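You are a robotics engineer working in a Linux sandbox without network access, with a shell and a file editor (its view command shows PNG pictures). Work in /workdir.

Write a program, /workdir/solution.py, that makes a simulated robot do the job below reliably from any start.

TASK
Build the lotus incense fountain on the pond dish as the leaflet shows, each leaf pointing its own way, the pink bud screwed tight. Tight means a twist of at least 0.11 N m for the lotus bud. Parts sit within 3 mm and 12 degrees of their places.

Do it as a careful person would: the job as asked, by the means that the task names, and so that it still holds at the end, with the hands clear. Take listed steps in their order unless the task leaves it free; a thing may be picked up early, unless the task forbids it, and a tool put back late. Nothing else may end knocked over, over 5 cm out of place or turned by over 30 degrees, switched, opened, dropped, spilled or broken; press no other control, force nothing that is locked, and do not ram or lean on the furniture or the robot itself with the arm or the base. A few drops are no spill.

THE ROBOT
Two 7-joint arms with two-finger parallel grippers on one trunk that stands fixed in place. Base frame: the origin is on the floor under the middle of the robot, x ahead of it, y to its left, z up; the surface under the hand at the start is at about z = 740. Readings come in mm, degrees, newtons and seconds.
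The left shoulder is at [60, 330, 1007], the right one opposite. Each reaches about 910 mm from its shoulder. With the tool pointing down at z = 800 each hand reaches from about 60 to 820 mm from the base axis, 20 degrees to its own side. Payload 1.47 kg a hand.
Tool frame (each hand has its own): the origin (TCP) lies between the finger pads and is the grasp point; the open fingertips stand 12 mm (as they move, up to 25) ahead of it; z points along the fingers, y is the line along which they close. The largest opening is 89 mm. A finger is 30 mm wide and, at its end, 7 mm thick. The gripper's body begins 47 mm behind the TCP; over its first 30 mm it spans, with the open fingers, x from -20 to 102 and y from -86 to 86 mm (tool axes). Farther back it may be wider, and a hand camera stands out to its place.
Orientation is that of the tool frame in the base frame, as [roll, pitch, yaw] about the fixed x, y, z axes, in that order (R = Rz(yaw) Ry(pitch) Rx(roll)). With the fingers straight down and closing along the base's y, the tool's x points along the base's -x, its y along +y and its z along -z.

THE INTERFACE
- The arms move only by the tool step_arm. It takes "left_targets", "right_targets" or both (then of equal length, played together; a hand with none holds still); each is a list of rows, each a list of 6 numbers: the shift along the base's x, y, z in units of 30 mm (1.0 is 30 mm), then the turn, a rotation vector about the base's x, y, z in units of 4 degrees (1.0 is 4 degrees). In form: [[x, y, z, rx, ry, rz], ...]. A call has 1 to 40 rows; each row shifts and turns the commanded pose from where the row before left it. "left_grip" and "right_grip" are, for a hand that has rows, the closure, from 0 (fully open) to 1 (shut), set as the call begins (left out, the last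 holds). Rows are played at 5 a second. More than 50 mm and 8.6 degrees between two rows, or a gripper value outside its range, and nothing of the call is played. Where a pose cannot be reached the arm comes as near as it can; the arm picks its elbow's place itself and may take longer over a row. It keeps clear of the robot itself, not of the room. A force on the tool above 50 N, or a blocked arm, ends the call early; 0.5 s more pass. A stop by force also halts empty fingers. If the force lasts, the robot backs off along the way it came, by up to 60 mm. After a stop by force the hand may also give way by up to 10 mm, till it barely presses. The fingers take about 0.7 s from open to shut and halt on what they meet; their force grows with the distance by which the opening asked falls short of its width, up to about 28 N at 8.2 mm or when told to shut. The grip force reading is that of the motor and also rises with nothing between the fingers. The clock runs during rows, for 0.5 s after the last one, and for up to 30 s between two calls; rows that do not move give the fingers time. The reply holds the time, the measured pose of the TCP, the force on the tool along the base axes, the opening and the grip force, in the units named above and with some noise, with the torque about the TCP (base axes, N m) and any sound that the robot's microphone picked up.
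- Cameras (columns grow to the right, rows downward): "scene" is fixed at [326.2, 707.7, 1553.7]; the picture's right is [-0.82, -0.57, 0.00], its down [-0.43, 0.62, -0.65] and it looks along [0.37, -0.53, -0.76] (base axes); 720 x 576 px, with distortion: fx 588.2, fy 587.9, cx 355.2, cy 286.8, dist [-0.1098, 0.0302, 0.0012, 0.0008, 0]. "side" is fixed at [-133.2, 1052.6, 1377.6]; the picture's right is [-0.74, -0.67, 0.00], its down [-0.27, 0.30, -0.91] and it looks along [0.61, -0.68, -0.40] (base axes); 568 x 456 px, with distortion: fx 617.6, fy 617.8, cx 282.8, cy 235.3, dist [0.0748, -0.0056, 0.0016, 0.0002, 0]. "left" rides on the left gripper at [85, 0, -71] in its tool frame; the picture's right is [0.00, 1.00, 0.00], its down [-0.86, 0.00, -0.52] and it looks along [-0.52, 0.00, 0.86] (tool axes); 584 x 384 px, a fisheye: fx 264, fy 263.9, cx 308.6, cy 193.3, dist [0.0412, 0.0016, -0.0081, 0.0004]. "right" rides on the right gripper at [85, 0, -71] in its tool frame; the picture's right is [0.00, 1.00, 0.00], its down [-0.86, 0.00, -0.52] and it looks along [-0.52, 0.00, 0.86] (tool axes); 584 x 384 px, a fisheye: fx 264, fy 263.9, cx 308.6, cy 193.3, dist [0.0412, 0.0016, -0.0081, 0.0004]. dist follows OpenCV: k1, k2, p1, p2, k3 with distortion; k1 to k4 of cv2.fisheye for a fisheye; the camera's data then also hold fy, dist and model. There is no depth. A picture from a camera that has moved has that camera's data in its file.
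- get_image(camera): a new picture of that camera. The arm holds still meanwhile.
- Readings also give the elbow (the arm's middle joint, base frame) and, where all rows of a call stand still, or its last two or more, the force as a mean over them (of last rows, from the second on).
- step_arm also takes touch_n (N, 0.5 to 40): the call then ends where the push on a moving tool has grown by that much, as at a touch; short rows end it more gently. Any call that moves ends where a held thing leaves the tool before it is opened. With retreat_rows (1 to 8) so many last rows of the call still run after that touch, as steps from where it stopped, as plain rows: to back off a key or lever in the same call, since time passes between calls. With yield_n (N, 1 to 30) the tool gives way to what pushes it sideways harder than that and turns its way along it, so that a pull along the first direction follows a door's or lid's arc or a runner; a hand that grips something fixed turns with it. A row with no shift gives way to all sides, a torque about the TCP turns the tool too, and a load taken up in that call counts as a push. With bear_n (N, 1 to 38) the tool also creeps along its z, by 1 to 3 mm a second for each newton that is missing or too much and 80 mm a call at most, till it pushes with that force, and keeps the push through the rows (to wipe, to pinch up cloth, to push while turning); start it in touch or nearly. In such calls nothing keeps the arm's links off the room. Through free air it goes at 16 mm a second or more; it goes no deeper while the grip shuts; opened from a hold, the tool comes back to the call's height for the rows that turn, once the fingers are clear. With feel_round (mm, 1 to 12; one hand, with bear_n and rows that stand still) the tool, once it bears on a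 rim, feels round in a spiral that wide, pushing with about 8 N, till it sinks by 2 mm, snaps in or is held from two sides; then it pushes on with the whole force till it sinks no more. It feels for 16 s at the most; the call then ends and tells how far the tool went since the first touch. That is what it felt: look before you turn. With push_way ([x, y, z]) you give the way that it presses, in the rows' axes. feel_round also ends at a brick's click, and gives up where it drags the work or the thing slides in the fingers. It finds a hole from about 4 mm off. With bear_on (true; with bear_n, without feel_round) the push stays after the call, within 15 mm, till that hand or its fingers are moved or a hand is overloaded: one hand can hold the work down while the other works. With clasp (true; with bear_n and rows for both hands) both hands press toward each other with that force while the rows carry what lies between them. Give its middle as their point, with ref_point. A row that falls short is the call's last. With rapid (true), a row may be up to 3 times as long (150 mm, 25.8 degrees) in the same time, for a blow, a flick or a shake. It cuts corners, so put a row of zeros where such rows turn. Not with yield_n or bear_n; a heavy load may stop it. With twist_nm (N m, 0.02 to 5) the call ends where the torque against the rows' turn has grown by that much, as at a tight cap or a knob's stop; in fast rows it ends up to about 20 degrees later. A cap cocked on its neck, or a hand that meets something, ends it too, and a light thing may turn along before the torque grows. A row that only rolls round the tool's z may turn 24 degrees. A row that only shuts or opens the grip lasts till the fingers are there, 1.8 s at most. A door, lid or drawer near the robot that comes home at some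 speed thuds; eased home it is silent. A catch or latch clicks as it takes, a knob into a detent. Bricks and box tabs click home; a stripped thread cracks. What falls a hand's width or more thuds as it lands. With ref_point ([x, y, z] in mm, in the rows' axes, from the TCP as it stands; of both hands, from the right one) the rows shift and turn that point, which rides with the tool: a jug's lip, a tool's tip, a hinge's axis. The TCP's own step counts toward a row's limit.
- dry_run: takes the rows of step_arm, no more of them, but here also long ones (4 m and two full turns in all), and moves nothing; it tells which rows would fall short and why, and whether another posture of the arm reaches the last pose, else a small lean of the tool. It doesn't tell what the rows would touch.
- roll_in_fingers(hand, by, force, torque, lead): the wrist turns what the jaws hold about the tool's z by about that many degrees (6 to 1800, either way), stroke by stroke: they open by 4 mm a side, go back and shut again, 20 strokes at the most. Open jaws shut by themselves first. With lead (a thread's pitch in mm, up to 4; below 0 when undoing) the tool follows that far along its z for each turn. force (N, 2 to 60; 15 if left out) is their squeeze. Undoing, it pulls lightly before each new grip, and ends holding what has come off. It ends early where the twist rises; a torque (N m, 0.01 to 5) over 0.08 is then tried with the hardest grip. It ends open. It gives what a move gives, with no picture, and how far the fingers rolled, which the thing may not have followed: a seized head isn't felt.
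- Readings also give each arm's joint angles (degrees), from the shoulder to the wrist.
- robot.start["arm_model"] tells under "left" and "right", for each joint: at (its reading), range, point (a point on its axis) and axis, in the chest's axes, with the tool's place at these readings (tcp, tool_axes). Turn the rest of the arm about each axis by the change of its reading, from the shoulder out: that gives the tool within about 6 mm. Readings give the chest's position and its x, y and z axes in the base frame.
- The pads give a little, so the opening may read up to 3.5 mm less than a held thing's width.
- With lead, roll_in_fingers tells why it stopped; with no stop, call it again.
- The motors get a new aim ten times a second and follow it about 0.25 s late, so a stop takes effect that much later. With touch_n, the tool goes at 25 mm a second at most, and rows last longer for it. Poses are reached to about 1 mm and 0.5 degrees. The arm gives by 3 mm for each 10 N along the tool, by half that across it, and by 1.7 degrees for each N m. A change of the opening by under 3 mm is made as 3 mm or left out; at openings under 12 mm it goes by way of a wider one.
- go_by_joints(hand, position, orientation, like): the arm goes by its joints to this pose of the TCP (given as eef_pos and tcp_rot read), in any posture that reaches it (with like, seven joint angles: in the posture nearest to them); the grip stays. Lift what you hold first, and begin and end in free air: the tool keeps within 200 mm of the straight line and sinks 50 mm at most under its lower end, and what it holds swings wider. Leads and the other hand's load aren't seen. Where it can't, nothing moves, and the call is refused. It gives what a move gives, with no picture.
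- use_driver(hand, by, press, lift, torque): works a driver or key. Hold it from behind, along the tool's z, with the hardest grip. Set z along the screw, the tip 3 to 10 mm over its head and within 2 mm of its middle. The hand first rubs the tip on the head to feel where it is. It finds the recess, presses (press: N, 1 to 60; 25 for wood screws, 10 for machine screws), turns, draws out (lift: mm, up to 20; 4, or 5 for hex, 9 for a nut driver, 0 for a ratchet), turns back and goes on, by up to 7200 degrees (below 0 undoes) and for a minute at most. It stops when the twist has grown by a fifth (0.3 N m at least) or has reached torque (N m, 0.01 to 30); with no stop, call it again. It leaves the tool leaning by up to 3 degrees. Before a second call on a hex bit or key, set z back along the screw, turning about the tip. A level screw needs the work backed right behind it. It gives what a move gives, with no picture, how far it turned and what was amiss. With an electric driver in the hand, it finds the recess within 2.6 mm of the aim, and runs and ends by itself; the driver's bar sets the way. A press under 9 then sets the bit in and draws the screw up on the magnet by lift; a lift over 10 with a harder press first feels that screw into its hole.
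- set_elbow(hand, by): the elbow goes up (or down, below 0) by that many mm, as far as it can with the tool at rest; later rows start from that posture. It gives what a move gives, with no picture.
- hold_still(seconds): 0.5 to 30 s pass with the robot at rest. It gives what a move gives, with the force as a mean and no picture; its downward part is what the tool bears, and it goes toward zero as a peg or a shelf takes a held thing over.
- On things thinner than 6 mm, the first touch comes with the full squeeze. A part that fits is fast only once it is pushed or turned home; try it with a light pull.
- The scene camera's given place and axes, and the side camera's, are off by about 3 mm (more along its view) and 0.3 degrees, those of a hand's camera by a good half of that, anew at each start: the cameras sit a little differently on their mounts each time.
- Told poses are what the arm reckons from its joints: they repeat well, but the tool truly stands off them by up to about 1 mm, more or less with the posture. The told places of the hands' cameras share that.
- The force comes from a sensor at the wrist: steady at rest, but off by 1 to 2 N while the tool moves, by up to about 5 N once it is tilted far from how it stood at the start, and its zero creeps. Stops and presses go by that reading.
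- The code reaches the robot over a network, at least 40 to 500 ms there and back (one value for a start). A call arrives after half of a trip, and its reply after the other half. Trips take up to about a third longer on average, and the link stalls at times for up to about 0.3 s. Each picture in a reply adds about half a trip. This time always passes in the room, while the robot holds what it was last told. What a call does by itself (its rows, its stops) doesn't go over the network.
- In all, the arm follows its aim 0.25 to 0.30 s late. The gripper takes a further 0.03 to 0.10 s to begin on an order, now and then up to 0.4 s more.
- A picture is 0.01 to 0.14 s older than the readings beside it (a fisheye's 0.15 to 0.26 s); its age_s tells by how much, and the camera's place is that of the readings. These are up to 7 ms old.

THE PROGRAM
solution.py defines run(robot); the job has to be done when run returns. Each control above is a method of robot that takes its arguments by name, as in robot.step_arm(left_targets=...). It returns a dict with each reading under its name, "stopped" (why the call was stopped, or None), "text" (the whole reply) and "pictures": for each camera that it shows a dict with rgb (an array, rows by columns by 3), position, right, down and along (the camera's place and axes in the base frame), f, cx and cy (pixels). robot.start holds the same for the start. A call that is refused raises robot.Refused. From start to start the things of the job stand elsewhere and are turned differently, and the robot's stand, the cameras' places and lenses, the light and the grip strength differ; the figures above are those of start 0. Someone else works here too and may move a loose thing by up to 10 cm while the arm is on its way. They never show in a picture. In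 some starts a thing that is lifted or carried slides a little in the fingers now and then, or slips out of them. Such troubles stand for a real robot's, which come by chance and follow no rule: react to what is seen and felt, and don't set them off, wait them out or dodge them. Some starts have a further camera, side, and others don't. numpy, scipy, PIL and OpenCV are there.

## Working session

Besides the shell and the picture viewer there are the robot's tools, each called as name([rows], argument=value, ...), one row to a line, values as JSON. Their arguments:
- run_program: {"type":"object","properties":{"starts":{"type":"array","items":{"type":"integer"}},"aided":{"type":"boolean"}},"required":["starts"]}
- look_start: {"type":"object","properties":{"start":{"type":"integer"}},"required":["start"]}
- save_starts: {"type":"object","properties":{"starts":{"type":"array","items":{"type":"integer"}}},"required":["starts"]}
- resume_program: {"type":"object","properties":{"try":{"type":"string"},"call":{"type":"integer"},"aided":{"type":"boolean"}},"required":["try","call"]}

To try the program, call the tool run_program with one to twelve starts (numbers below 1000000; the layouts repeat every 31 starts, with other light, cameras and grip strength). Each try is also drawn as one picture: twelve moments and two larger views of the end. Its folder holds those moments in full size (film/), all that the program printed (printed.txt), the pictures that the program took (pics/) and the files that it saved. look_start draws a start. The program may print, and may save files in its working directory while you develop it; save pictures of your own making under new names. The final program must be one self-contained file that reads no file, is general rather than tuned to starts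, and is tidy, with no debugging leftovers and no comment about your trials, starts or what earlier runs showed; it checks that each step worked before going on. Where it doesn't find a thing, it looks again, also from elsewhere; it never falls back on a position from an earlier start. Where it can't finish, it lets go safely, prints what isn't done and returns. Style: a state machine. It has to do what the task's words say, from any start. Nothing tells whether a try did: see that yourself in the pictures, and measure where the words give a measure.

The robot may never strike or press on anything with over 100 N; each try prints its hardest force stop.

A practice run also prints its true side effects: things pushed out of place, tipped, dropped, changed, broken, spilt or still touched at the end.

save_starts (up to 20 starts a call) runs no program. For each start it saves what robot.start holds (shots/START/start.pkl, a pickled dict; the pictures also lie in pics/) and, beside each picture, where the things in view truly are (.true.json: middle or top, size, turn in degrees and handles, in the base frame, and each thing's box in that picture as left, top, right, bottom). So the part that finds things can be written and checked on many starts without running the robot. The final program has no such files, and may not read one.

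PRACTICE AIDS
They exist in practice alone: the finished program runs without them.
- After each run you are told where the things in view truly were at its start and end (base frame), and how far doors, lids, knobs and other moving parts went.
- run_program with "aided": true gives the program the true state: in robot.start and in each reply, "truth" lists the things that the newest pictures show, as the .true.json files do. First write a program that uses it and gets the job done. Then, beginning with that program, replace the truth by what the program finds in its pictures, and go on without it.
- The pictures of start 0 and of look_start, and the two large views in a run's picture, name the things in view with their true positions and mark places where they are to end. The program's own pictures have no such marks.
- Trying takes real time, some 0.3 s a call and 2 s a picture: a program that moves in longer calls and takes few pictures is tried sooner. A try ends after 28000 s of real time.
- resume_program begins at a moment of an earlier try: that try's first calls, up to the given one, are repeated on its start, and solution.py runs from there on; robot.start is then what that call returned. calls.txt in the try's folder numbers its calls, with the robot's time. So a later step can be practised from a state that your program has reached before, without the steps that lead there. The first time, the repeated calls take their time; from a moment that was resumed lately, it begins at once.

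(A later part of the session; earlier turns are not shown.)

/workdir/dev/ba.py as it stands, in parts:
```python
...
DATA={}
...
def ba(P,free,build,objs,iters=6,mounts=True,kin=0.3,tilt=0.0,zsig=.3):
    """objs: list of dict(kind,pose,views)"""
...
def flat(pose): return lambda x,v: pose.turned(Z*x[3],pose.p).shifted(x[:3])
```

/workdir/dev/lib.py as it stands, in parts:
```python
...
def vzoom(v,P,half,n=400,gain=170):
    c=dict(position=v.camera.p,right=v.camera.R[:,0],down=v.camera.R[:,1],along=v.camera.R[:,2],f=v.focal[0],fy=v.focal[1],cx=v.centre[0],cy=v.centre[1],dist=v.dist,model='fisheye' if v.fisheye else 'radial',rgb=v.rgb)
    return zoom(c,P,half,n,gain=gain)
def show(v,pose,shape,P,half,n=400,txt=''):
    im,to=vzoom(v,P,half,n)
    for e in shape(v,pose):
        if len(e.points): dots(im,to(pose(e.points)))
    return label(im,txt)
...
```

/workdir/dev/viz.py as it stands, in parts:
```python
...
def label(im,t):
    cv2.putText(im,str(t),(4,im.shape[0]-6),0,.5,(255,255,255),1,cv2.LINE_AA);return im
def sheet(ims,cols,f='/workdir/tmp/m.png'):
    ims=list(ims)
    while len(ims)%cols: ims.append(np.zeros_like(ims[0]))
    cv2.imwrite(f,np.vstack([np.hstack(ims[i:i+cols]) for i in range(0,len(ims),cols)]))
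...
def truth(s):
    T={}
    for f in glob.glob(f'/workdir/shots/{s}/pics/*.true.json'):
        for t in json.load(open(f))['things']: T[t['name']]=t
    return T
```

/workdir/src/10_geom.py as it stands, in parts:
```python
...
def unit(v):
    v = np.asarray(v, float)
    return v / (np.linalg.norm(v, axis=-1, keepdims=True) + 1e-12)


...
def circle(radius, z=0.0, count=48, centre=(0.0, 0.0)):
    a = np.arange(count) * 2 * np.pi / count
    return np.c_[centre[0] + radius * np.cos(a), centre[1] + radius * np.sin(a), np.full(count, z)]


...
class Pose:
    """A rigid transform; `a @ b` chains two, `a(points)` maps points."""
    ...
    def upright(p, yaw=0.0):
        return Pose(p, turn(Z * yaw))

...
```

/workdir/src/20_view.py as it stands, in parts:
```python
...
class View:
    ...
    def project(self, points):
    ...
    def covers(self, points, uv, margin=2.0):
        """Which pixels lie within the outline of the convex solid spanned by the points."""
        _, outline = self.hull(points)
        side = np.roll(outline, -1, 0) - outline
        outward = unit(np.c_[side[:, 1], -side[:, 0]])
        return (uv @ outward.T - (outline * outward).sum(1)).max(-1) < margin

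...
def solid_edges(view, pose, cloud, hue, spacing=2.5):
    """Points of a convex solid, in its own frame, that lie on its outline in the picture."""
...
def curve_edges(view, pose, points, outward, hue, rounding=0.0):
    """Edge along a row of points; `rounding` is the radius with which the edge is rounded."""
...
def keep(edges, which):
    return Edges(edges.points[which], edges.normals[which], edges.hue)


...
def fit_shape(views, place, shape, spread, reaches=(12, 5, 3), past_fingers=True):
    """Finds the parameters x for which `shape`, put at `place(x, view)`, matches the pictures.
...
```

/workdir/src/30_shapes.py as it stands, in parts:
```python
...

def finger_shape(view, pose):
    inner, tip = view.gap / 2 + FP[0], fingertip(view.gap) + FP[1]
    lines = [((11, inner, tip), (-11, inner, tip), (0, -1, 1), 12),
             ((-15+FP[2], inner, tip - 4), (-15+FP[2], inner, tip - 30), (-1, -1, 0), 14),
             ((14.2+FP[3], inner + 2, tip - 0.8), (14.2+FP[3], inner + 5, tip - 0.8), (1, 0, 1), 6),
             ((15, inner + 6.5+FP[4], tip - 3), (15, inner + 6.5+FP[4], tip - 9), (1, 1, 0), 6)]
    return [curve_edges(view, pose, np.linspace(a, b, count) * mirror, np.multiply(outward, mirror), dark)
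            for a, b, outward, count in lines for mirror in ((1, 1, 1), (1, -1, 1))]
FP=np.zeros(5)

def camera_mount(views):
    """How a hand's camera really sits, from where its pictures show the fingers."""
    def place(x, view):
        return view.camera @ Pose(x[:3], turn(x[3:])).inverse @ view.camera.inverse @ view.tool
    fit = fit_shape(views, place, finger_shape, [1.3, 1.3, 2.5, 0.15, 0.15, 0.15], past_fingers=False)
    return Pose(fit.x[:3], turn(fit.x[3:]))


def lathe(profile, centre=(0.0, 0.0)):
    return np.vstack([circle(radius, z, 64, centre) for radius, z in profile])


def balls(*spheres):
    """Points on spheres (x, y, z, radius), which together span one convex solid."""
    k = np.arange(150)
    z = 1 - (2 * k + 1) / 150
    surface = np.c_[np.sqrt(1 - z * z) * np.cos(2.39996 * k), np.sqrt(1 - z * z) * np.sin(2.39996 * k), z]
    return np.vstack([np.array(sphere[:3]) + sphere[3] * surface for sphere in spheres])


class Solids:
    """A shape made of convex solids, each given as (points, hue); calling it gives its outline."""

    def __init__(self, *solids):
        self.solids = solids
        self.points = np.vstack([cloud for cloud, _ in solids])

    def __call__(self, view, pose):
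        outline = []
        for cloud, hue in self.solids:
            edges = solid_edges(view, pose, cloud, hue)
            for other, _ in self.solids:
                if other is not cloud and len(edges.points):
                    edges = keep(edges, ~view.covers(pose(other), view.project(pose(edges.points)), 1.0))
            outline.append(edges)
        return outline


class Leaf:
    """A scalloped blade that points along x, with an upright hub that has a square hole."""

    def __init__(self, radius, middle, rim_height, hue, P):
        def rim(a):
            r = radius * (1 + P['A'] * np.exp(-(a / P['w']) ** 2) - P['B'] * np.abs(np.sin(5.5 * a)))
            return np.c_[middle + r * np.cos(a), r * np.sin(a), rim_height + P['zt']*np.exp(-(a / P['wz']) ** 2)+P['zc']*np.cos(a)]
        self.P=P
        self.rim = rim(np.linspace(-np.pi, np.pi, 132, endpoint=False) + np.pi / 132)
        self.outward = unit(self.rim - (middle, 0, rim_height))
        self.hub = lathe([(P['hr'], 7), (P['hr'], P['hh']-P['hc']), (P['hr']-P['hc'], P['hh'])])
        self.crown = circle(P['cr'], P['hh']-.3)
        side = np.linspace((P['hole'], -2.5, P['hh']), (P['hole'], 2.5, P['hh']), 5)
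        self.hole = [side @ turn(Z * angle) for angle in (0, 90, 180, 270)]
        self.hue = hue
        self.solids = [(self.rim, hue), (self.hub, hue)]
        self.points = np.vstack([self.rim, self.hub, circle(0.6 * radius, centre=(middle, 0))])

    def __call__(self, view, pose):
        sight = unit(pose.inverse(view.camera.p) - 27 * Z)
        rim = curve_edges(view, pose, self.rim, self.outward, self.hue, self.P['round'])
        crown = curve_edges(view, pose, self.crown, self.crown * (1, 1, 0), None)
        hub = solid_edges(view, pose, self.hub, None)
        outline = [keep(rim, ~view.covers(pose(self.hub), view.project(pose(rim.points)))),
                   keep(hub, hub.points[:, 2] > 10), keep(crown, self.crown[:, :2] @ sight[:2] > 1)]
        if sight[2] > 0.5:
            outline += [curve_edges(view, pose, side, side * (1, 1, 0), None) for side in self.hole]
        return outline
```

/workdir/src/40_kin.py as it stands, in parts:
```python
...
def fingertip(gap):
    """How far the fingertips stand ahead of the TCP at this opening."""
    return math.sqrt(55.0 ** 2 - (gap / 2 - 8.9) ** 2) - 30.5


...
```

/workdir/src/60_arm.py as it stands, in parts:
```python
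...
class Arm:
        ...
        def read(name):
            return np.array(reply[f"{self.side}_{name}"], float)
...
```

```bash
cd /workdir && cat dev/lib.py dev/viz.py dev/ba.py dev/ba_leaf.py dev/e5.py
```

```text
import sys,glob;sys.path.insert(0,'/workdir/dev')
from viz import zoom,label,sheet,poly,dots,ld,truth,json,os,pickle
for f in sorted(glob.glob('/workdir/src/*.py')): exec(compile(open(f).read(),f,'exec'))
def vzoom(v,P,half,n=400,gain=170):
    c=dict(position=v.camera.p,right=v.camera.R[:,0],down=v.camera.R[:,1],along=v.camera.R[:,2],f=v.focal[0],fy=v.focal[1],cx=v.centre[0],cy=v.centre[1],dist=v.dist,model='fisheye' if v.fisheye else 'radial',rgb=v.rgb)
    return zoom(c,P,half,n,gain=gain)
def show(v,pose,shape,P,half,n=400,txt=''):
    im,to=vzoom(v,P,half,n)
    for e in shape(v,pose):
        if len(e.points): dots(im,to(pose(e.points)))
    return label(im,txt)
def resid(v,pose,e,reach=3):
    off=np.arange(-reach-2,reach+2.1,.5);uv=v.project(pose(e.points))
    s,l=edge_strength(v,uv,e,off);pk,pl=edge_peaks(s,off)
    vt=pk*l*s**2/(s**2+25)*np.exp(-.5*(pl/(reach*.6))**2);b=vt.argmax(1);r=np.arange(len(b))
    return pl[r,b],vt[r,b]*v.shows(uv),uv+e.normals*pl[r,b][:,None]
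def start_views(s):
    st=ld(f'/workdir/shots/{s}/start.pkl');out=[]
    for h,p in st['pictures'].items():
        if h in('left','right'):
            out.append(View(p,Pose(st[h+'_eef_pos'],Rotation.from_euler('xyz',st[h+'_tcp_rot'],degrees=True).as_matrix()),st[h+'_finger_gap']))
        else: out.append(View(p))
    return st,out
def dataset(run,s):
    D=ld(f'/workdir/runs/{run}_start{s}/data.pkl');st,SV=start_views(s);out=[];mounts={}
    for side in('left','right'):
        sv=SV[list(st['pictures']).index(side)];off=sv.camera.inverse@sv.tool
        def mk(d,m=Pose()):
            v=View(d['pic'],wood=sv.wood);v.tool=v.camera@off;v.gap=d['gap'];v.told=v.camera;v.camera=v.camera@m;v.tag=d['tag'];v.side=side;v.s=s;return v
        ds=[d for d in D if d['side']==side]
        m=camera_mount([sv,mk(ds[0])]);mounts[side]=m
        out+=[mk(d,m) for d in ds]
    return out,mounts
import sys;sys.path.insert(0,'/workdir/dev')
from base import *
import pickle,glob,json,os
np.set_printoptions(suppress=True,precision=2,linewidth=170)
def zoom(c,P,half,n=400,grid=True,gain=170):
    """virtual pinhole view at P, up = world z (or +x if from top)"""
    P=np.array(P,float);v=P-c['position'];v/=np.linalg.norm(v)
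    upw=np.array([0,0,1.]) if abs(v[2])<.97 else np.array([1.,0,0])
    r=np.cross(v,upw);r/=np.linalg.norm(r);u=np.cross(r,v)
    a=(np.arange(n)-n/2+.5)*2*half/n
    W=P+r*a[None,:,None]-u*a[:,None,None]
    uv=project(c,W).astype(np.float32)
    im=cv2.remap(np.ascontiguousarray(c['rgb']),uv[...,0],uv[...,1],cv2.INTER_CUBIC)[...,::-1]
    im=np.ascontiguousarray((255*(im/gain).clip(0,1)**.75).astype(np.uint8))
    if grid:
        for t in np.arange(-(half//5)*5,half,5):
            k=int(round(n/2+t*n/2/half));l=10 if t%10==0 else 5
            if t==0:l=16
            cv2.line(im,(k,0),(k,l),(0,255,255));cv2.line(im,(0,k),(l,k),(0,255,255))
    def to(Q):
        Q=np.array(Q,float)-c['position'];d=np.linalg.norm(P-c['position']);s=d/(Q@v)
        return np.stack([n/2-.5+(Q@r)*s*n/2/half,n/2-.5-(Q@u)*s*n/2/half],-1)
    return im,to
def label(im,t):
    cv2.putText(im,str(t),(4,im.shape[0]-6),0,.5,(255,255,255),1,cv2.LINE_AA);return im
def sheet(ims,cols,f='/workdir/tmp/m.png'):
    ims=list(ims)
    while len(ims)%cols: ims.append(np.zeros_like(ims[0]))
    cv2.imwrite(f,np.vstack([np.hstack(ims[i:i+cols]) for i in range(0,len(ims),cols)]))
def poly(im,pts,col=(255,0,255),closed=True):
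    cv2.polylines(im,[np.round(np.array(pts)*16).astype(np.int32)],closed,col,1,cv2.LINE_AA,4)
def dots(im,pts,col=(255,0,255)):
    for p in np.array(pts).reshape(-1,2):
        if np.all(np.abs(p)<1e4): cv2.circle(im,tuple(int(v) for v in np.round(p*16)),14,col,-1,cv2.LINE_AA,4)
def ld(f): return pickle.load(open(f,'rb'))
def truth(s):
    T={}
    for f in glob.glob(f'/workdir/shots/{s}/pics/*.true.json'):
        for t in json.load(open(f))['things']: T[t['name']]=t
    return T
import lib
from lib import *
from scipy.spatial import cKDTree
DATA={}
for s in (4,7,23): DATA[s]=dataset('007',s)[0]
def ba(P,free,build,objs,iters=6,mounts=True,kin=0.3,tilt=0.0,zsig=.3):
    """objs: list of dict(kind,pose,views)"""
    mk=sorted({(v.s,v.side) for o in objs for v in o['views']});MO={k:np.zeros(6) for k in mk};P0=dict(P)
    for o in objs:
        o['x']=np.zeros(6)
        for v in o['views']: v.k=np.zeros(3)
    def place(o,v,x,m,k):
        p=o['pose'].turned(x[3:],o['pose'].p).shifted(x[:3]+k)
        return v.camera@Pose(m[:3],turn(m[3:])).inverse@v.camera.inverse@p
    keys=list(free);nv=sum(len(o['views']) for o in objs)
    N=len(keys)+6*len(mk)+6*len(objs)+3*nv
    for it in range(iters):
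        A=np.zeros((N,N));b=np.zeros(N);S=build(P);Sd=[build({**P,k:P[k]+free[k]*.03}) for k in keys];vi=0;res=[]
        for oi,o in enumerate(objs):
            for v in o['views']:
                m=MO[v.s,v.side];pose=place(o,v,o['x'],m,v.k)
                E=[keep(e,v.sees(pose(e.points),o['kind']!='F')) for e in S[o['kind']](v,pose)];E=[e for e in E if len(e.points)]
                cols=np.r_[np.arange(len(keys)),len(keys)+6*len(mk)+6*oi+np.arange(6),len(keys)+6*mk.index((v.s,v.side))+np.arange(6),N-3*nv+3*vi+np.arange(3)];vi+=1
                if not E: continue
                rr=[resid(v,pose,e,5 if it<iters//2 else 2) for e in E];r=np.concatenate([x[0] for x in rr]);w=np.concatenate([x[1] for x in rr])
                Q=np.vstack([e.points for e in E]);n=np.vstack([e.normals for e in E]);uv=v.project(pose(Q));J=[]
                for k,s in zip(keys,Sd):
                    E2=s[o['kind']](v,pose);u2=v.project(pose(np.vstack([e.points for e in E2])));n2=np.vstack([e.normals for e in E2])
                    d,j=cKDTree(np.c_[u2,n2]).query(np.c_[uv,n]);J.append(((u2[j]-uv)*unit(n+n2[j])).sum(1)*(d<1.5)/(free[k]*.03))
                z=np.r_[o['x'],m,v.k]
                for e in np.eye(15):
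                    y=z+.01*e;J.append(((v.project(place(o,v,y[:6],y[6:12],y[12:])(Q))-uv)*n).sum(1)*100)
                J=np.array(J).T;A[np.ix_(cols,cols)]+=J.T*w@J;b[cols]+=J.T@(w*r);res.append(np.abs(r))
        cur=np.r_[[P[k]-P0[k] for k in keys],np.concatenate([MO[k] for k in mk]),np.concatenate([o['x'] for o in objs]),np.concatenate([v.k for o in objs for v in o['views']])]
        sig=np.r_[[free[k]*3 for k in keys],np.tile([2,2,2,.3,.3,.3],len(mk))*(1 if mounts else 1e-4),np.concatenate([[5,5,zsig,tilt+1e-4,tilt+1e-4,5] if o['kind']!='F' else [1e-4]*6 for o in objs]),np.concatenate([[kin if o['kind']!='F' else 1e-4]*3*len(o['views']) for o in objs])]
        d=np.linalg.solve(A+np.diag(1/sig**2),b-cur/sig**2);i=len(keys)
        for k,x in zip(keys,d): P[k]+=x
        for k in mk: MO[k]+=d[i:i+6];i+=6
        for o in objs: o['x']+=d[i:i+6];i+=6
        for o in objs:
            for v in o['views']: v.k+=d[i:i+3];i+=3
    print('median res',np.median(np.concatenate(res)),'kin',np.std([v.k for o in objs for v in o['views']],0))
    print({k:round(float(P[k]),3) for k in keys})
    for o in objs: o['poses']=[place(o,v,o['x'],MO[v.s,v.side],v.k) for v in o['views']]
    return MO
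def flat(pose): return lambda x,v: pose.turned(Z*x[3],pose.p).shifted(x[:3])
from ba import *
P=dict(f0=0,f1=0,f2=0,f3=0,f4=0,A=.24,w=.22,B=.03,zt=0,wz=.3,zc=0,hr=10.5,hh=27,hc=.6,cr=10.7,hole=3.75,round=1.2,Rg=47,Ry=39,Rw=32,mg=26.3,my=22,mw=18,zg=6.5,zy=6.5,zw=6.5)
free=dict(f0=1,f1=1,f2=1,f3=1,f4=1,A=.02,w=.02,B=.01,hr=1,hh=.5,hc=.5,cr=1,hole=.5,round=.5,Rg=1,Ry=1,Rw=1,mg=1,my=1,mw=1,zg=1,zy=1,zw=1)
build=lambda P:{k:Leaf(P['R'+k],P['m'+k],P['z'+k],h,P) for k,h in zip('gyw',(green,yellow,white))}
import copy
def fs(P):
    def f(v,p):
        lib.FP=np.array([P[f'f{i}'] for i in range(5)]);return finger_shape(v,p)
    return f
b0=build;build=lambda P:{**b0(P),'F':fs(P)}
objs=[];S=build(P)
for s in DATA:
    T=truth(s)
    for n in('green lotus leaf','yellow lotus leaf','white lotus leaf'):
        t=T[n];k=n[0]
        if s==7 and k=='g':t=dict(centre=[479,180],yaw=-123)
        pose=Pose.upright(np.r_[t['centre'][:2],740],t['yaw'])@Pose((-P['m'+k]-P['R'+k]/8,0,0))
        vs=[v for v in DATA[s] if v.tag[0]==n and fit_shape([v],flat(pose),S[k],[2,2,1,2]).support>.5]
        f=fit_shape(vs,flat(pose),S[k],[2,2,.3,2]);objs.append(dict(kind=k,pose=f.pose,views=vs,t=t,s=s))
fo=[dict(kind='F',pose=v.tool,views=[copy.copy(v)]) for s in DATA for v in DATA[s] if v.tag[-1]==90 and v.tag[0] in('lotus bud','pond frog')]
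MO=ba(P,free,build,objs+fo,iters=10)
for k in MO:print(k,MO[k])
print(np.mean(list(MO.values()),0))
S=build(P);ims=[]
for o in objs:
    k=o['kind'];p=o['pose'].turned(o['x'][3:],o['pose'].p).shifted(o['x'][:3]);xs=S[k].rim[:,0]
    print(o['s'],k,len(o['views']),p([(xs.max()+xs.min())/2,0,0])-np.r_[o['t']['centre'][:2],740],round(wrap(p.yaw-o['t']['yaw']),2))
for o in objs[:3]:
    for v,p in list(zip(o['views'],o['poses']))[::4][:4]: ims.append(show(v,p,S[o['kind']],p([25,0,10]),55,360))
sheet(ims,4)

lib.FP=np.array([P[f'f{i}'] for i in range(5)]);xs=[]
for s in range(31):
    for v in start_views(s)[1][1:3]: m=camera_mount([v]);xs.append(np.r_[m.p,turn_vector(m.R)])
print(np.mean(xs,0),np.std(xs,0))
import pickle
def run(robot):
    np.set_printoptions(suppress=True,precision=2,linewidth=170)
    arms=[Arm(robot,'left'),Arm(robot,'right')]
    P=robot.start['pictures']
    V=[View(P[k]) for k in P if k in('scene','side')]+[View(P[a.side],a.pose,a.gap) for a in arms]
    T={t['name']:np.array(t['centre']) for t in robot.start['truth']}
    H,bare=map_surroundings(V)
    cyl=[]
    for t in robot.start['truth']:
        c=t['centre'];r=max(t['size'][:2])/2
        if t['name']=='leaflet': continue
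        H[norm(GRID-c[:2])<r+25]=0
        cyl.append((c[0],c[1],r,t['foot_top_z'][1] if 'dish' not in t['name'] else 770))
    d=T['pond dish'];cyl.append((d[0],d[1],12,917))
    balls=np.array([[0,0,0,1.]])
    room=Room(H,cyl,balls);shape=hand_points(89);data=[]
    def go(a,pose,q):
        for way in routes(room,a,pose,q,shape)[:3]:
            try:
                for p,j in way: a.swing(p,j)
                return True
            except robot.Refused as e: print('refused',e)
        print('no route')
    def snap(a,tag):
        a.play([a.aim]*2)
        data.append(dict(tag=tag,side=a.side,pic=robot.get_image(camera=a.side)['pictures'][a.side],p=a.pose.p,R=a.pose.R,gap=a.gap))
    def park(a):
        s=1 if a.side=='left' else -1
        p=Pose((330,330*s,1040),attitude(-45*s,0));go(a,p,a.chain.inverse([p])[0][0])
    for a in arms: park(a);snap(a,('park',))
    T['tip']=np.r_[d[:2],908];T['seat']=np.r_[d[:2]+(-40,-25),755]
    for a,names in zip(arms,(['green lotus leaf','white lotus leaf','lotus bud','black bead','tip'],['yellow lotus leaf','pond frog','red bead','blue bead','tip','seat'])):
        for n in names:
            az=bearing(T[n]-a.chain.shoulder)
            for h in ((35,110,180,250,325) if 'bead' not in n else (60,)):
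                for lean,el,dist in ((-15,90,135),(15,50,130),(38,25,135)):
                    if n=='seat': dist+=60
                    p=viewpoint(T[n],az+h,lean,el,dist);q,c=room.rate(a.chain,[p],shape)
                    if c[0]<np.inf and go(a,p,q[0]): snap(a,(n,h,el))
        park(a)
    pickle.dump(data,open('data.pkl','wb'));print(len(data))
```

View /workdir/start0/pics/000_scene.png

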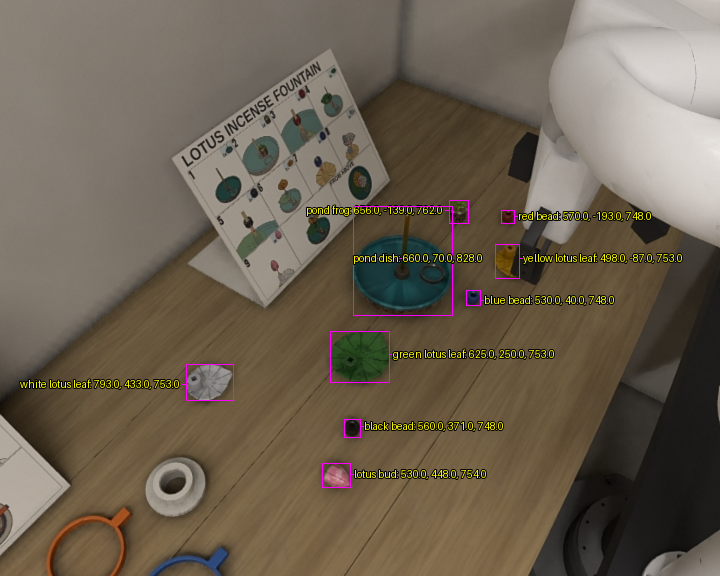

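```bash
cd /workdir && python - <<'EOF'
import re
s=open('src/30_shapes.py').read()
a=s.index('def finger_shape');b=s.index('def camera_mount')
s=s[:a]+'''def finger_shape(view, pose):
    inner, tip = view.gap / 2 + 0.88, fingertip(view.gap) - 0.3
    lines = [((11, inner, tip), (-11, inner, tip), (0, -1, 1), 12),
             ((-16.2, inner, tip - 4), (-16.2, inner, tip - 30), (-1, -1, 0), 14),
             ((14.4, inner + 2, tip - 0.8), (14.4, inner + 5, tip - 0.8), (1, 0, 1), 6),
             ((15, inner + 6.8, tip - 3), (15, inner + 6.8, tip - 9), (1, 1, 0), 6)]
    return [curve_edges(view, pose, np.linspace(a, b, count) * mirror, np.multiply(outward, mirror), dark)
            for a, b, outward, count in lines for mirror in ((1, 1, 1), (1, -1, 1))]


'''+s[b:]
a=s.index('    def __init__(self, radius, middle, rim_height, hue, P)');b=s.index('        self.hole = [side')
s=s[:a]+'''    def __init__(self, radius, middle, hue):
        a = np.linspace(-np.pi, np.pi, 132, endpoint=False) + np.pi / 132
        r = radius * (1 + 0.236 * np.exp(-(a / 0.3) ** 2) - 0.037 * np.abs(np.sin(5.5 * a)))
        self.rim = np.c_[middle + r * np.cos(a), r * np.sin(a), np.full(132, 6.2)]
        self.outward = unit(self.rim - (middle, 0, 6.2))
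        self.hub = lathe([(10.4, 7), (10.4, 26.5), (9.9, 27)])
        self.crown = circle(10.4, 26.7)
        side = np.linspace((3.82, -2.5, 27), (3.82, 2.5, 27), 5)
'''+s[b:]
s=s.replace("self.P['round']","1.0")
open('src/30_shapes.py','w').write(s)
EOF
cat > dev/look1.py <<'EOF'
from ba import *
import sys
name=sys.argv[1];half=float(sys.argv[2]);ims=[]
for s in DATA:
    T=truth(s)
    c=np.array(T[name if name in T else 'pond dish']['centre'],float)
    if name=='tip':c[2]=905
    if name=='seat':c[2]=757;c[:2]+=(-30,-20)
    if s==23 and 'frog' in name:c[:2]=(562,-293)
    for v in DATA[s]:
        if v.tag[0]==name: ims.append(label(vzoom(v,c,half,300)[0],f'{s} {v.tag[1:]}'))
print(len(ims))
sheet(ims[:int(sys.argv[3]) if len(sys.argv)>3 else 20],5)
EOF
python dev/look1.py 'pond frog' 30 15; python -c "
import sys;sys.path.insert(0,'dev')
from viz import *
for k,t in truth(4).items():print(t)"
```

```text
41
{'name': 'pond frog', 'centre': [636.0, -175.0, 762.0], 'size': [34.0, 34.0, 44.0], 'yaw': -67.0, 'tilt': 0, 'foot_top_z': [740.0, 784.0], 'box': [111, 218, 132, 238]}
{'name': 'red bead', 'centre': [490.0, -124.0, 748.0], 'size': [25.0, 24.0, 17.0], 'yaw': 162.0, 'tilt': 0, 'foot_top_z': [740.0, 757.0], 'box': [112, 163, 125, 178]}
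{'name': 'green lotus leaf', 'centre': [605.0, 348.0, 753.0], 'size': [108.0, 96.0, 27.0], 'yaw': 85.0, 'tilt': 0, 'foot_top_z': [740.0, 767.0], 'box': [322, 197, 377, 238]}
{'name': 'black bead', 'centre': [664.0, 206.0, 748.0], 'size': [25.0, 24.0, 17.0], 'yaw': 106.0, 'tilt': 0, 'foot_top_z': [740.0, 757.0], 'box': [274, 235, 286, 249]}
{'name': 'yellow lotus leaf', 'centre': [379.0, -24.0, 753.0], 'size': [90.0, 80.0, 27.0], 'yaw': 117.0, 'tilt': 0, 'foot_top_z': [740.0, 767.0], 'box': [122, 88, 166, 138]}
{'name': 'blue bead', 'centre': [477.0, 5.0, 748.0], 'size': [25.0, 24.0, 17.0], 'yaw': 59.0, 'tilt': 0, 'foot_top_z': [740.0, 757.0], 'box': [162, 155, 176, 169]}
{'name': 'white lotus leaf', 'centre': [560.0, 211.0, 753.0], 'size': [74.0, 66.0, 27.0], 'yaw': -140.0, 'tilt': 0, 'foot_top_z': [740.0, 767.0], 'box': [264, 186, 299, 218]}
{'name': 'lotus bud', 'centre': [389.0, 339.0, 754.0], 'size': [29.0, 29.0, 38.0], 'yaw': 43.0, 'tilt': 89, 'foot_top_z': [740.0, 769.0], 'box': [347, 101, 369, 124]}
{'name': 'pond dish', 'centre': [610.0, 20.0, 828.0], 'size': [183.0, 183.0, 177.0], 'yaw': -90.0, 'tilt': 0, 'foot_top_z': [740.0, 917.0], 'box': [150, 184, 235, 288]}
```

View /workdir/tmp/m.png

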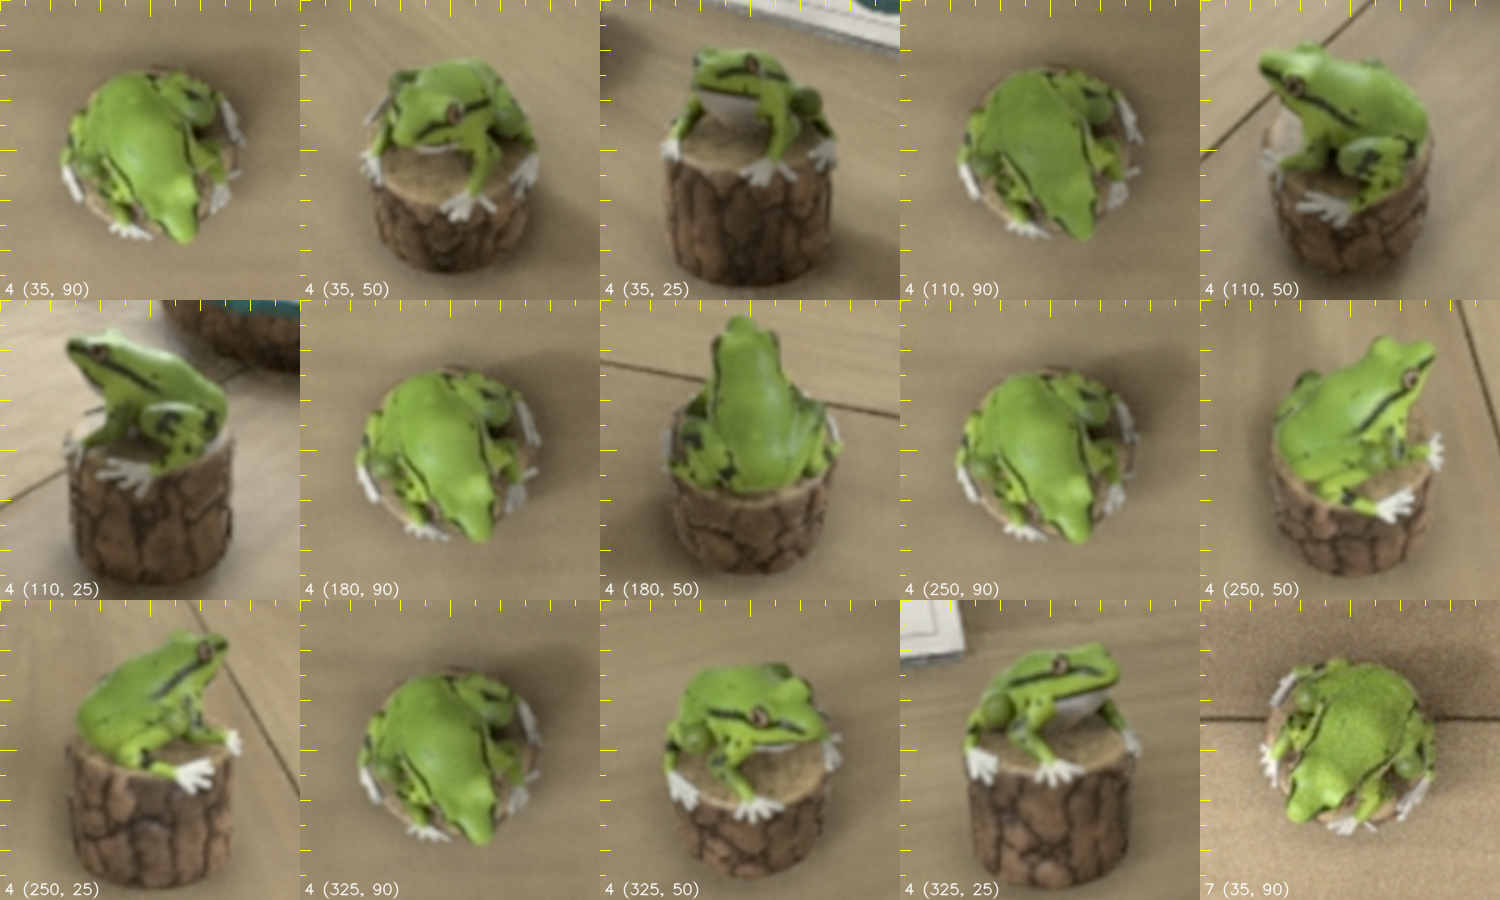

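```bash
cd /workdir && cat > dev/ba_frog.py <<'EOF'
from ba import *
sp=dict(rump=(-9,0,28,6),bl=(-3,3,33,6),br=(-3,-3,33,6),neck=(5,0,38,5),el=(9,3.5,41.5,2.3),er=(9,-3.5,41.5,2.3),nose=(14.5,0,41,2.2),kl=(0,11,31,3.2),kr=(0,-11,31,3.2),hl=(-9,10,27,3),hr=(-9,-10,27,3))
P=dict(r=16,h=24,c=1.)
for k,v in sp.items():
    for a,x in zip('xyzr',v):P[k+a]=x
free={k:1 for k in P if k!='h'}
def build(P):
    g=lambda *ks:balls(*[[P[k+a] for a in 'xyzr'] for k in ks])
    return dict(f=Solids((lathe([(P['r']-P['c'],0),(P['r'],1),(P['r'],P['h'])]),dark),(g('rump','bl','br','neck'),lime),(g('neck','el','er','nose'),lime),(g('rump','kl','hl'),lime),(g('rump','kr','hr'),lime)))
objs=[];S=build(P)
for s in DATA:
    t=truth(s)['pond frog']
    if s==23:t=dict(centre=[562,-293],yaw=-128)
    pose=Pose.upright(np.r_[t['centre'][:2],740],t['yaw']-90)
    vs=[v for v in DATA[s] if v.tag[0]=='pond frog'];print([round(fit_shape([v],flat(pose),S['f'],[2,2,1,2]).support,2) for v in vs])
    vs=[v for v in vs if fit_shape([v],flat(pose),S['f'],[2,2,1,2]).support>.25]
    objs.append(dict(kind='f',pose=pose,views=vs,t=t,s=s))
MO=ba(P,free,build,objs,iters=6,mounts=False,ysig=.05)
S=build(P);ims=[]
for o in objs:
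    print(o['s'],o['x'],[np.round(fit_shape([v],flat(o['pose']),S['f'],[2,2,.5,6]).x[3],1) for v in o['views']],[round(fit_shape([v],flat(o['pose']),S['f'],[2,2,.5,6]).support,2) for v in o['views']])
for k in sp: print(k,tuple(round(float(P[k+a]),1) for a in 'xyzr'))
o=objs[0]
for v,p in list(zip(o['views'],o['poses']))[:12]: ims.append(show(v,p,S[o['kind']],p([0,0,22]),30,360))
sheet(ims,4)
EOF
sed -i 's/tilt=0.0,zsig=.3)/tilt=0.0,zsig=.3,ysig=5)/; s/tilt+1e-4,tilt+1e-4,5\]/tilt+1e-4,tilt+1e-4,ysig]/' dev/ba.py; time python dev/ba_frog.py
```

```text
[0.45, 0.48, 0.6, 0.59, 0.54, 0.53, 0.48, 0.66, 0.51, 0.63, 0.7, 0.57, 0.52, 0.66]
[0.45, 0.63, 0.66, 0.55, 0.5, 0.5, 0.42, 0.55, 0.41, 0.49, 0.38, 0.54, 0.61]
[0.36, 0.47, 0.52, 0.49, 0.49, 0.7, 0.47, 0.86, 0.47, 0.62, 0.71, 0.29, 0.3, 0.56]
median res 0.5918361730873585 kin [0.19 0.2  0.15]
{'r': 16.419, 'c': 1.632, 'rumpx': -10.534, 'rumpy': 0.91, 'rumpz': 28.604, 'rumpr': 6.107, 'blx': 1.508, 'bly': 6.512, 'blz': 32.681, 'blr': 4.626, 'brx': -0.138, 'bry': -0.462, 'brz': 34.159, 'brr': 8.829, 'neckx': 5.486, 'necky': -0.234, 'neckz': 38.156, 'neckr': 5.724, 'elx': 8.013, 'ely': 2.854, 'elz': 42.386, 'elr': 3.322, 'erx': 8.051, 'ery': -4.166, 'erz': 43.482, 'err': 2.004, 'nosex': 15.261, 'nosey': -0.042, 'nosez': 42.769, 'noser': 1.941, 'klx': -3.004, 'kly': 10.675, 'klz': 33.755, 'klr': 2.982, 'krx': -1.86, 'kry': -10.454, 'krz': 33.678, 'krr': 3.423, 'hlx': -7.476, 'hly': 7.367, 'hlz': 25.519, 'hlr': 5.969, 'hrx': -8.5, 'hry': -9.139, 'hrz': 28.675, 'hrr': 3.107}
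4 [ 0.17  0.39 -1.04 -0.   -0.   -0.  ] [np.float64(-0.2), np.float64(0.9), np.float64(0.8), np.float64(-0.0), np.float64(-1.3), np.float64(-8.3), np.float64(0.3), np.float64(-0.9), np.float64(0.1), np.float64(-0.1), np.float64(-1.2), np.float64(-0.2), np.float64(-0.7), np.float64(-1.8)] [0.4, 0.54, 0.73, 0.55, 0.58, 0.62, 0.45, 0.68, 0.48, 0.64, 0.77, 0.57, 0.57, 0.75]
7 [ 1.65 -0.37 -0.09 -0.    0.   -0.  ] [np.float64(-0.7), np.float64(0.1), np.float64(-0.1), np.float64(-4.2), np.float64(-0.7), np.float64(-1.7), np.float64(2.9), np.float64(-0.9), np.float64(2.5), np.float64(-0.9), np.float64(-10.6), np.float64(0.8), np.float64(-2.6)] [0.34, 0.63, 0.7, 0.58, 0.63, 0.59, 0.34, 0.61, 0.39, 0.6, 0.4, 0.64, 0.65]
23 [-0.16 -0.62 -0.47  0.   -0.    0.01] [np.float64(2.6), np.float64(0.9), np.float64(1.3), np.float64(0.2), np.float64(2.6), np.float64(0.3), np.float64(0.6), np.float64(2.0), np.float64(-0.3), np.float64(2.1), np.float64(-0.7), np.float64(0.7), np.float64(1.0), np.float64(0.8)] [0.38, 0.55, 0.59, 0.64, 0.65, 0.78, 0.6, 0.86, 0.53, 0.68, 0.78, 0.4, 0.39, 0.66]
rump (-10.5, 0.9, 28.6, 6.1)
bl (1.5, 6.5, 32.7, 4.6)
br (-0.1, -0.5, 34.2, 8.8)
neck (5.5, -0.2, 38.2, 5.7)
el (8.0, 2.9, 42.4, 3.3)
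er (8.1, -4.2, 43.5, 2.0)
nose (15.3, -0.0, 42.8, 1.9)
kl (-3.0, 10.7, 33.8, 3.0)
kr (-1.9, -10.5, 33.7, 3.4)
hl (-7.5, 7.4, 25.5, 6.0)
hr (-8.5, -9.1, 28.7, 3.1)
real	0m30.182s
user	0m33.650s
sys	0m0.612s
```

View /workdir/tmp/m.png

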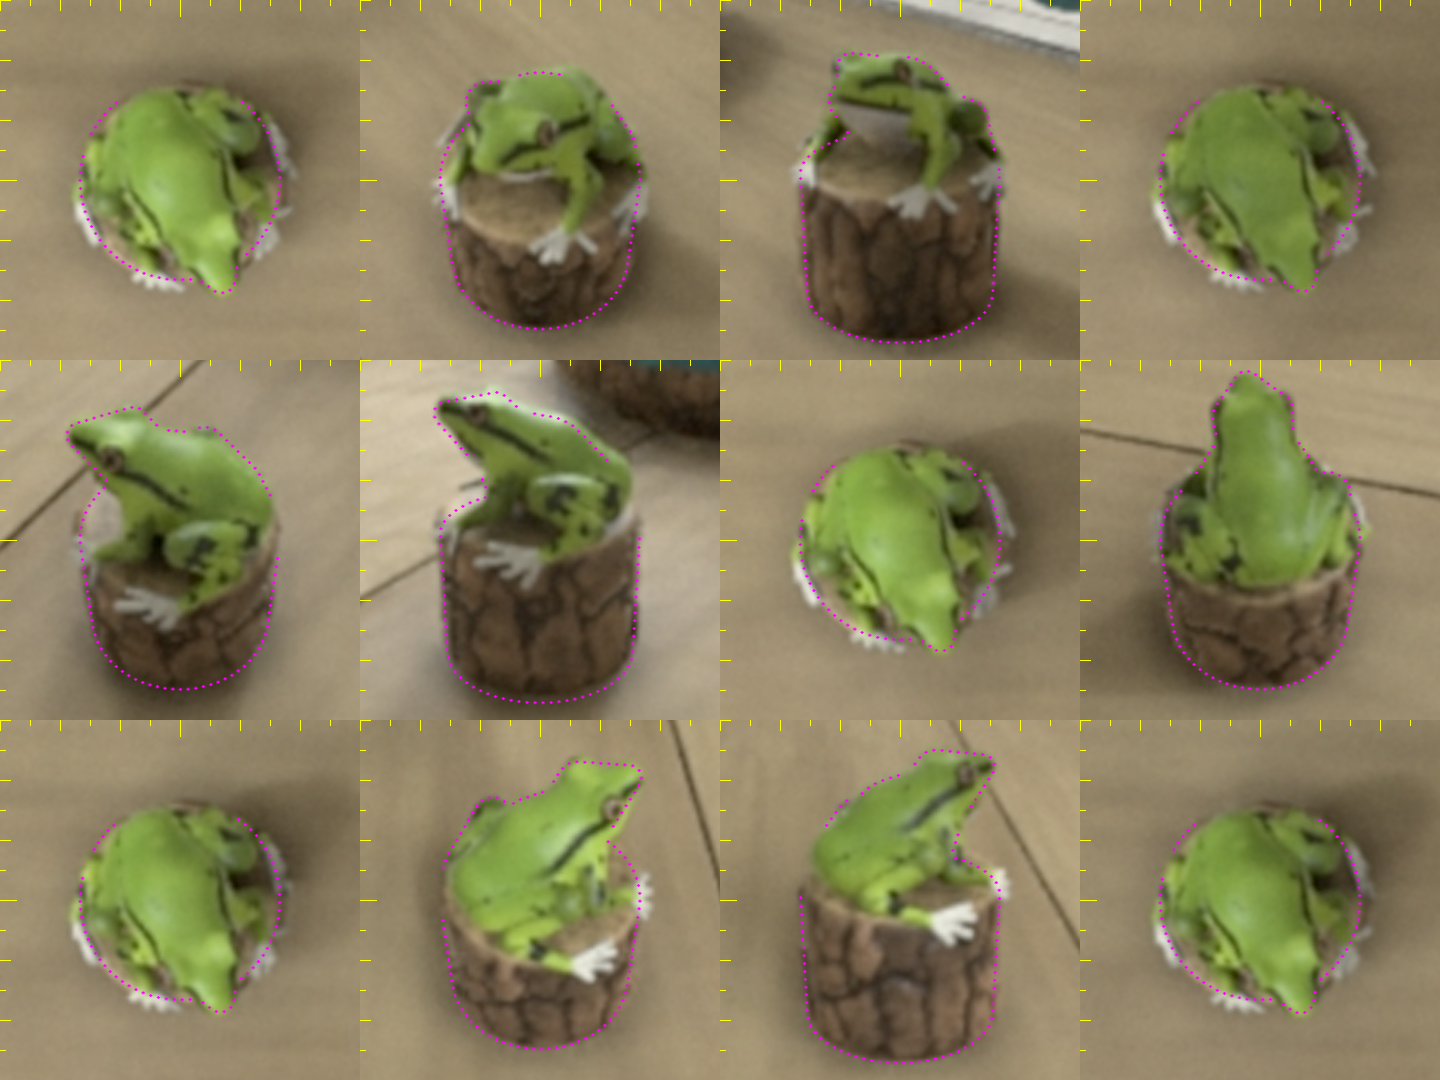

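```bash
cd /workdir && python - <<'EOF'
s=open('src/30_shapes.py').read()
a=s.index('class Solids');b=s.index('class Leaf')
s=s[:a]+'''class Solids:
    """A shape made of convex solids (points, hue), lowest first; calling it gives its outline in a view."""

    def __init__(self, *solids):
        self.solids = solids
        self.points = np.vstack([cloud for cloud, _ in solids])

    def __call__(self, view, pose):
        outline = []
        for i, (cloud, hue) in enumerate(self.solids):
            edges = solid_edges(view, pose, cloud, hue)
            for k, (other, other_hue) in enumerate(self.solids):
                if (k > i or k < i and other_hue is hue) and len(edges.points):
                    edges = keep(edges, ~view.covers(pose(other), view.project(pose(edges.points)), -0.2))
            outline.append(edges)
        return outline


'''+s[b:]
open('src/30_shapes.py','w').write(s)
EOF
cat > dev/ba_frog.py <<'EOF'
from ba import *
sp=dict(rump=(-10.5,0,28,6),back=(0,0,33.5,8.8),neck=(5.5,0,37.7,5.7),eye=(8,3.6,42.4,2.6),nose=(15.2,0,42.2,2),knee=(-2.4,10.5,33.2,3.2),hip=(-8,9,27.5,3.5),heel=(-4,13,26,2),arm=(4,8,31,2.5),wrist=(8,11,26,2))
P=dict(r=16.4,h=24,c=1.5)
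for k,v in sp.items():
    for a,x in zip('xyzr',v):P[k+a]=x
free={k:1 for k in P if k not in('h','rumpy','backy','necky','nosey')}
def build(P):
    g=lambda *ks:balls(*[[P[k+a] for a in 'xyzr'] for k in ks]);M=(1,-1,1)
    head=g('neck','eye','nose');leg=g('rump','knee','hip','heel');arm=g('arm','wrist')
    return dict(f=Solids((lathe([(P['r']-P['c'],0),(P['r'],1.5),(P['r'],P['h'])]),dark),*[(c,lime) for c in(g('rump','back','neck'),np.vstack([head,head*M]),leg,leg*M,arm,arm*M)]))
objs=[];S=build(P)
for s in DATA:
    t=truth(s)['pond frog']
    if s==23:t=dict(centre=[562,-293],yaw=-128)
    pose=Pose.upright(np.r_[t['centre'][:2],740],t['yaw']-90)
    vs=[v for v in DATA[s] if v.tag[0]=='pond frog']
    objs.append(dict(kind='f',pose=pose,views=vs,t=t,s=s))
MO=ba(P,free,build,objs,iters=8,mounts=False,ysig=.05,zsig=.03)
S=build(P);ims=[]
for o in objs:
    F=[fit_shape([v],flat(o['pose']),S['f'],[2,2,.5,6]) for v in o['views']]
    print(o['s'],o['x'],np.array([f.x[3] for f in F]),np.array([f.support for f in F]),np.std([f.x for f in F],0))
for k in sp: print(k,tuple(round(float(P[k+a]),1) for a in 'xyzr'))
o=objs[1]
for v,p in list(zip(o['views'],o['poses']))[:8]: ims.append(show(v,p,S[o['kind']],p([0,0,22]),30,300))
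sheet(ims,4)
EOF
time python dev/ba_frog.py; cp tmp/m.png tmp/m1.png; python dev/look1.py 'lotus bud' 26 15;cp tmp/m.png tmp/m2.png; python dev/look1.py seat 70 10
```

```text
median res 0.610998809337616 kin [0.2  0.23 0.25]
{'r': 16.463, 'c': 0.255, 'rumpx': -9.666, 'rumpz': 31.137, 'rumpr': 5.447, 'backx': 0.076, 'backz': 34.231, 'backr': 8.409, 'neckx': 5.326, 'neckz': 37.651, 'neckr': 6.214, 'eyex': 7.803, 'eyey': 4.034, 'eyez': 43.901, 'eyer': 1.085, 'nosex': 14.416, 'nosez': 42.171, 'noser': 2.504, 'kneex': -2.668, 'kneey': 11.2, 'kneez': 33.333, 'kneer': 2.465, 'hipx': -8.373, 'hipy': 9.534, 'hipz': 28.03, 'hipr': 3.079, 'heelx': -4.626, 'heely': 16.439, 'heelz': 25.796, 'heelr': 0.439, 'armx': 4.247, 'army': 10.062, 'armz': 30.537, 'armr': 2.087, 'wristx': 10.697, 'wristy': 10.172, 'wristz': 27.488, 'wristr': 0.894}
4 [-0.1   0.42 -0.03 -0.   -0.    0.02] [ 0.55  0.04  0.61 -0.22  1.08  3.82  0.51 -0.52  0.69  0.31  0.6   0.84  0.68 -0.39] [0.61 0.68 0.64 0.64 0.66 0.59 0.64 0.71 0.61 0.64 0.74 0.62 0.68 0.71] [0.22 0.35 0.31 1.  ]
7 [ 1.56 -0.25  0.03 -0.    0.    0.01] [ 0.29 -0.23 -0.57 -0.14  0.15  3.75 -0.04  0.76 -0.12 -0.54  0.35 -0.49 -0.08] [0.59 0.67 0.64 0.63 0.63 0.53 0.58 0.63 0.6  0.66 0.61 0.71 0.58] [0.18 0.33 0.25 1.08]
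23 [-0.22 -0.65  0.01  0.    0.    0.02] [-0.13 -0.14  0.58  0.59  1.36  4.56  0.44 -0.59  0.63  0.17  0.    1.26  0.48  0.93] [0.53 0.6  0.66 0.71 0.65 0.63 0.69 0.79 0.65 0.69 0.71 0.6  0.62 0.57] [0.45 0.38 0.34 1.19]
rump (-9.7, 0.0, 31.1, 5.4)
back (0.1, 0.0, 34.2, 8.4)
neck (5.3, 0.0, 37.7, 6.2)
eye (7.8, 4.0, 43.9, 1.1)
nose (14.4, 0.0, 42.2, 2.5)
knee (-2.7, 11.2, 33.3, 2.5)
hip (-8.4, 9.5, 28.0, 3.1)
heel (-4.6, 16.4, 25.8, 0.4)
arm (4.2, 10.1, 30.5, 2.1)
wrist (10.7, 10.2, 27.5, 0.9)
40
28
real	1m4.804s
user	1m18.488s
sys	0m0.703s
```

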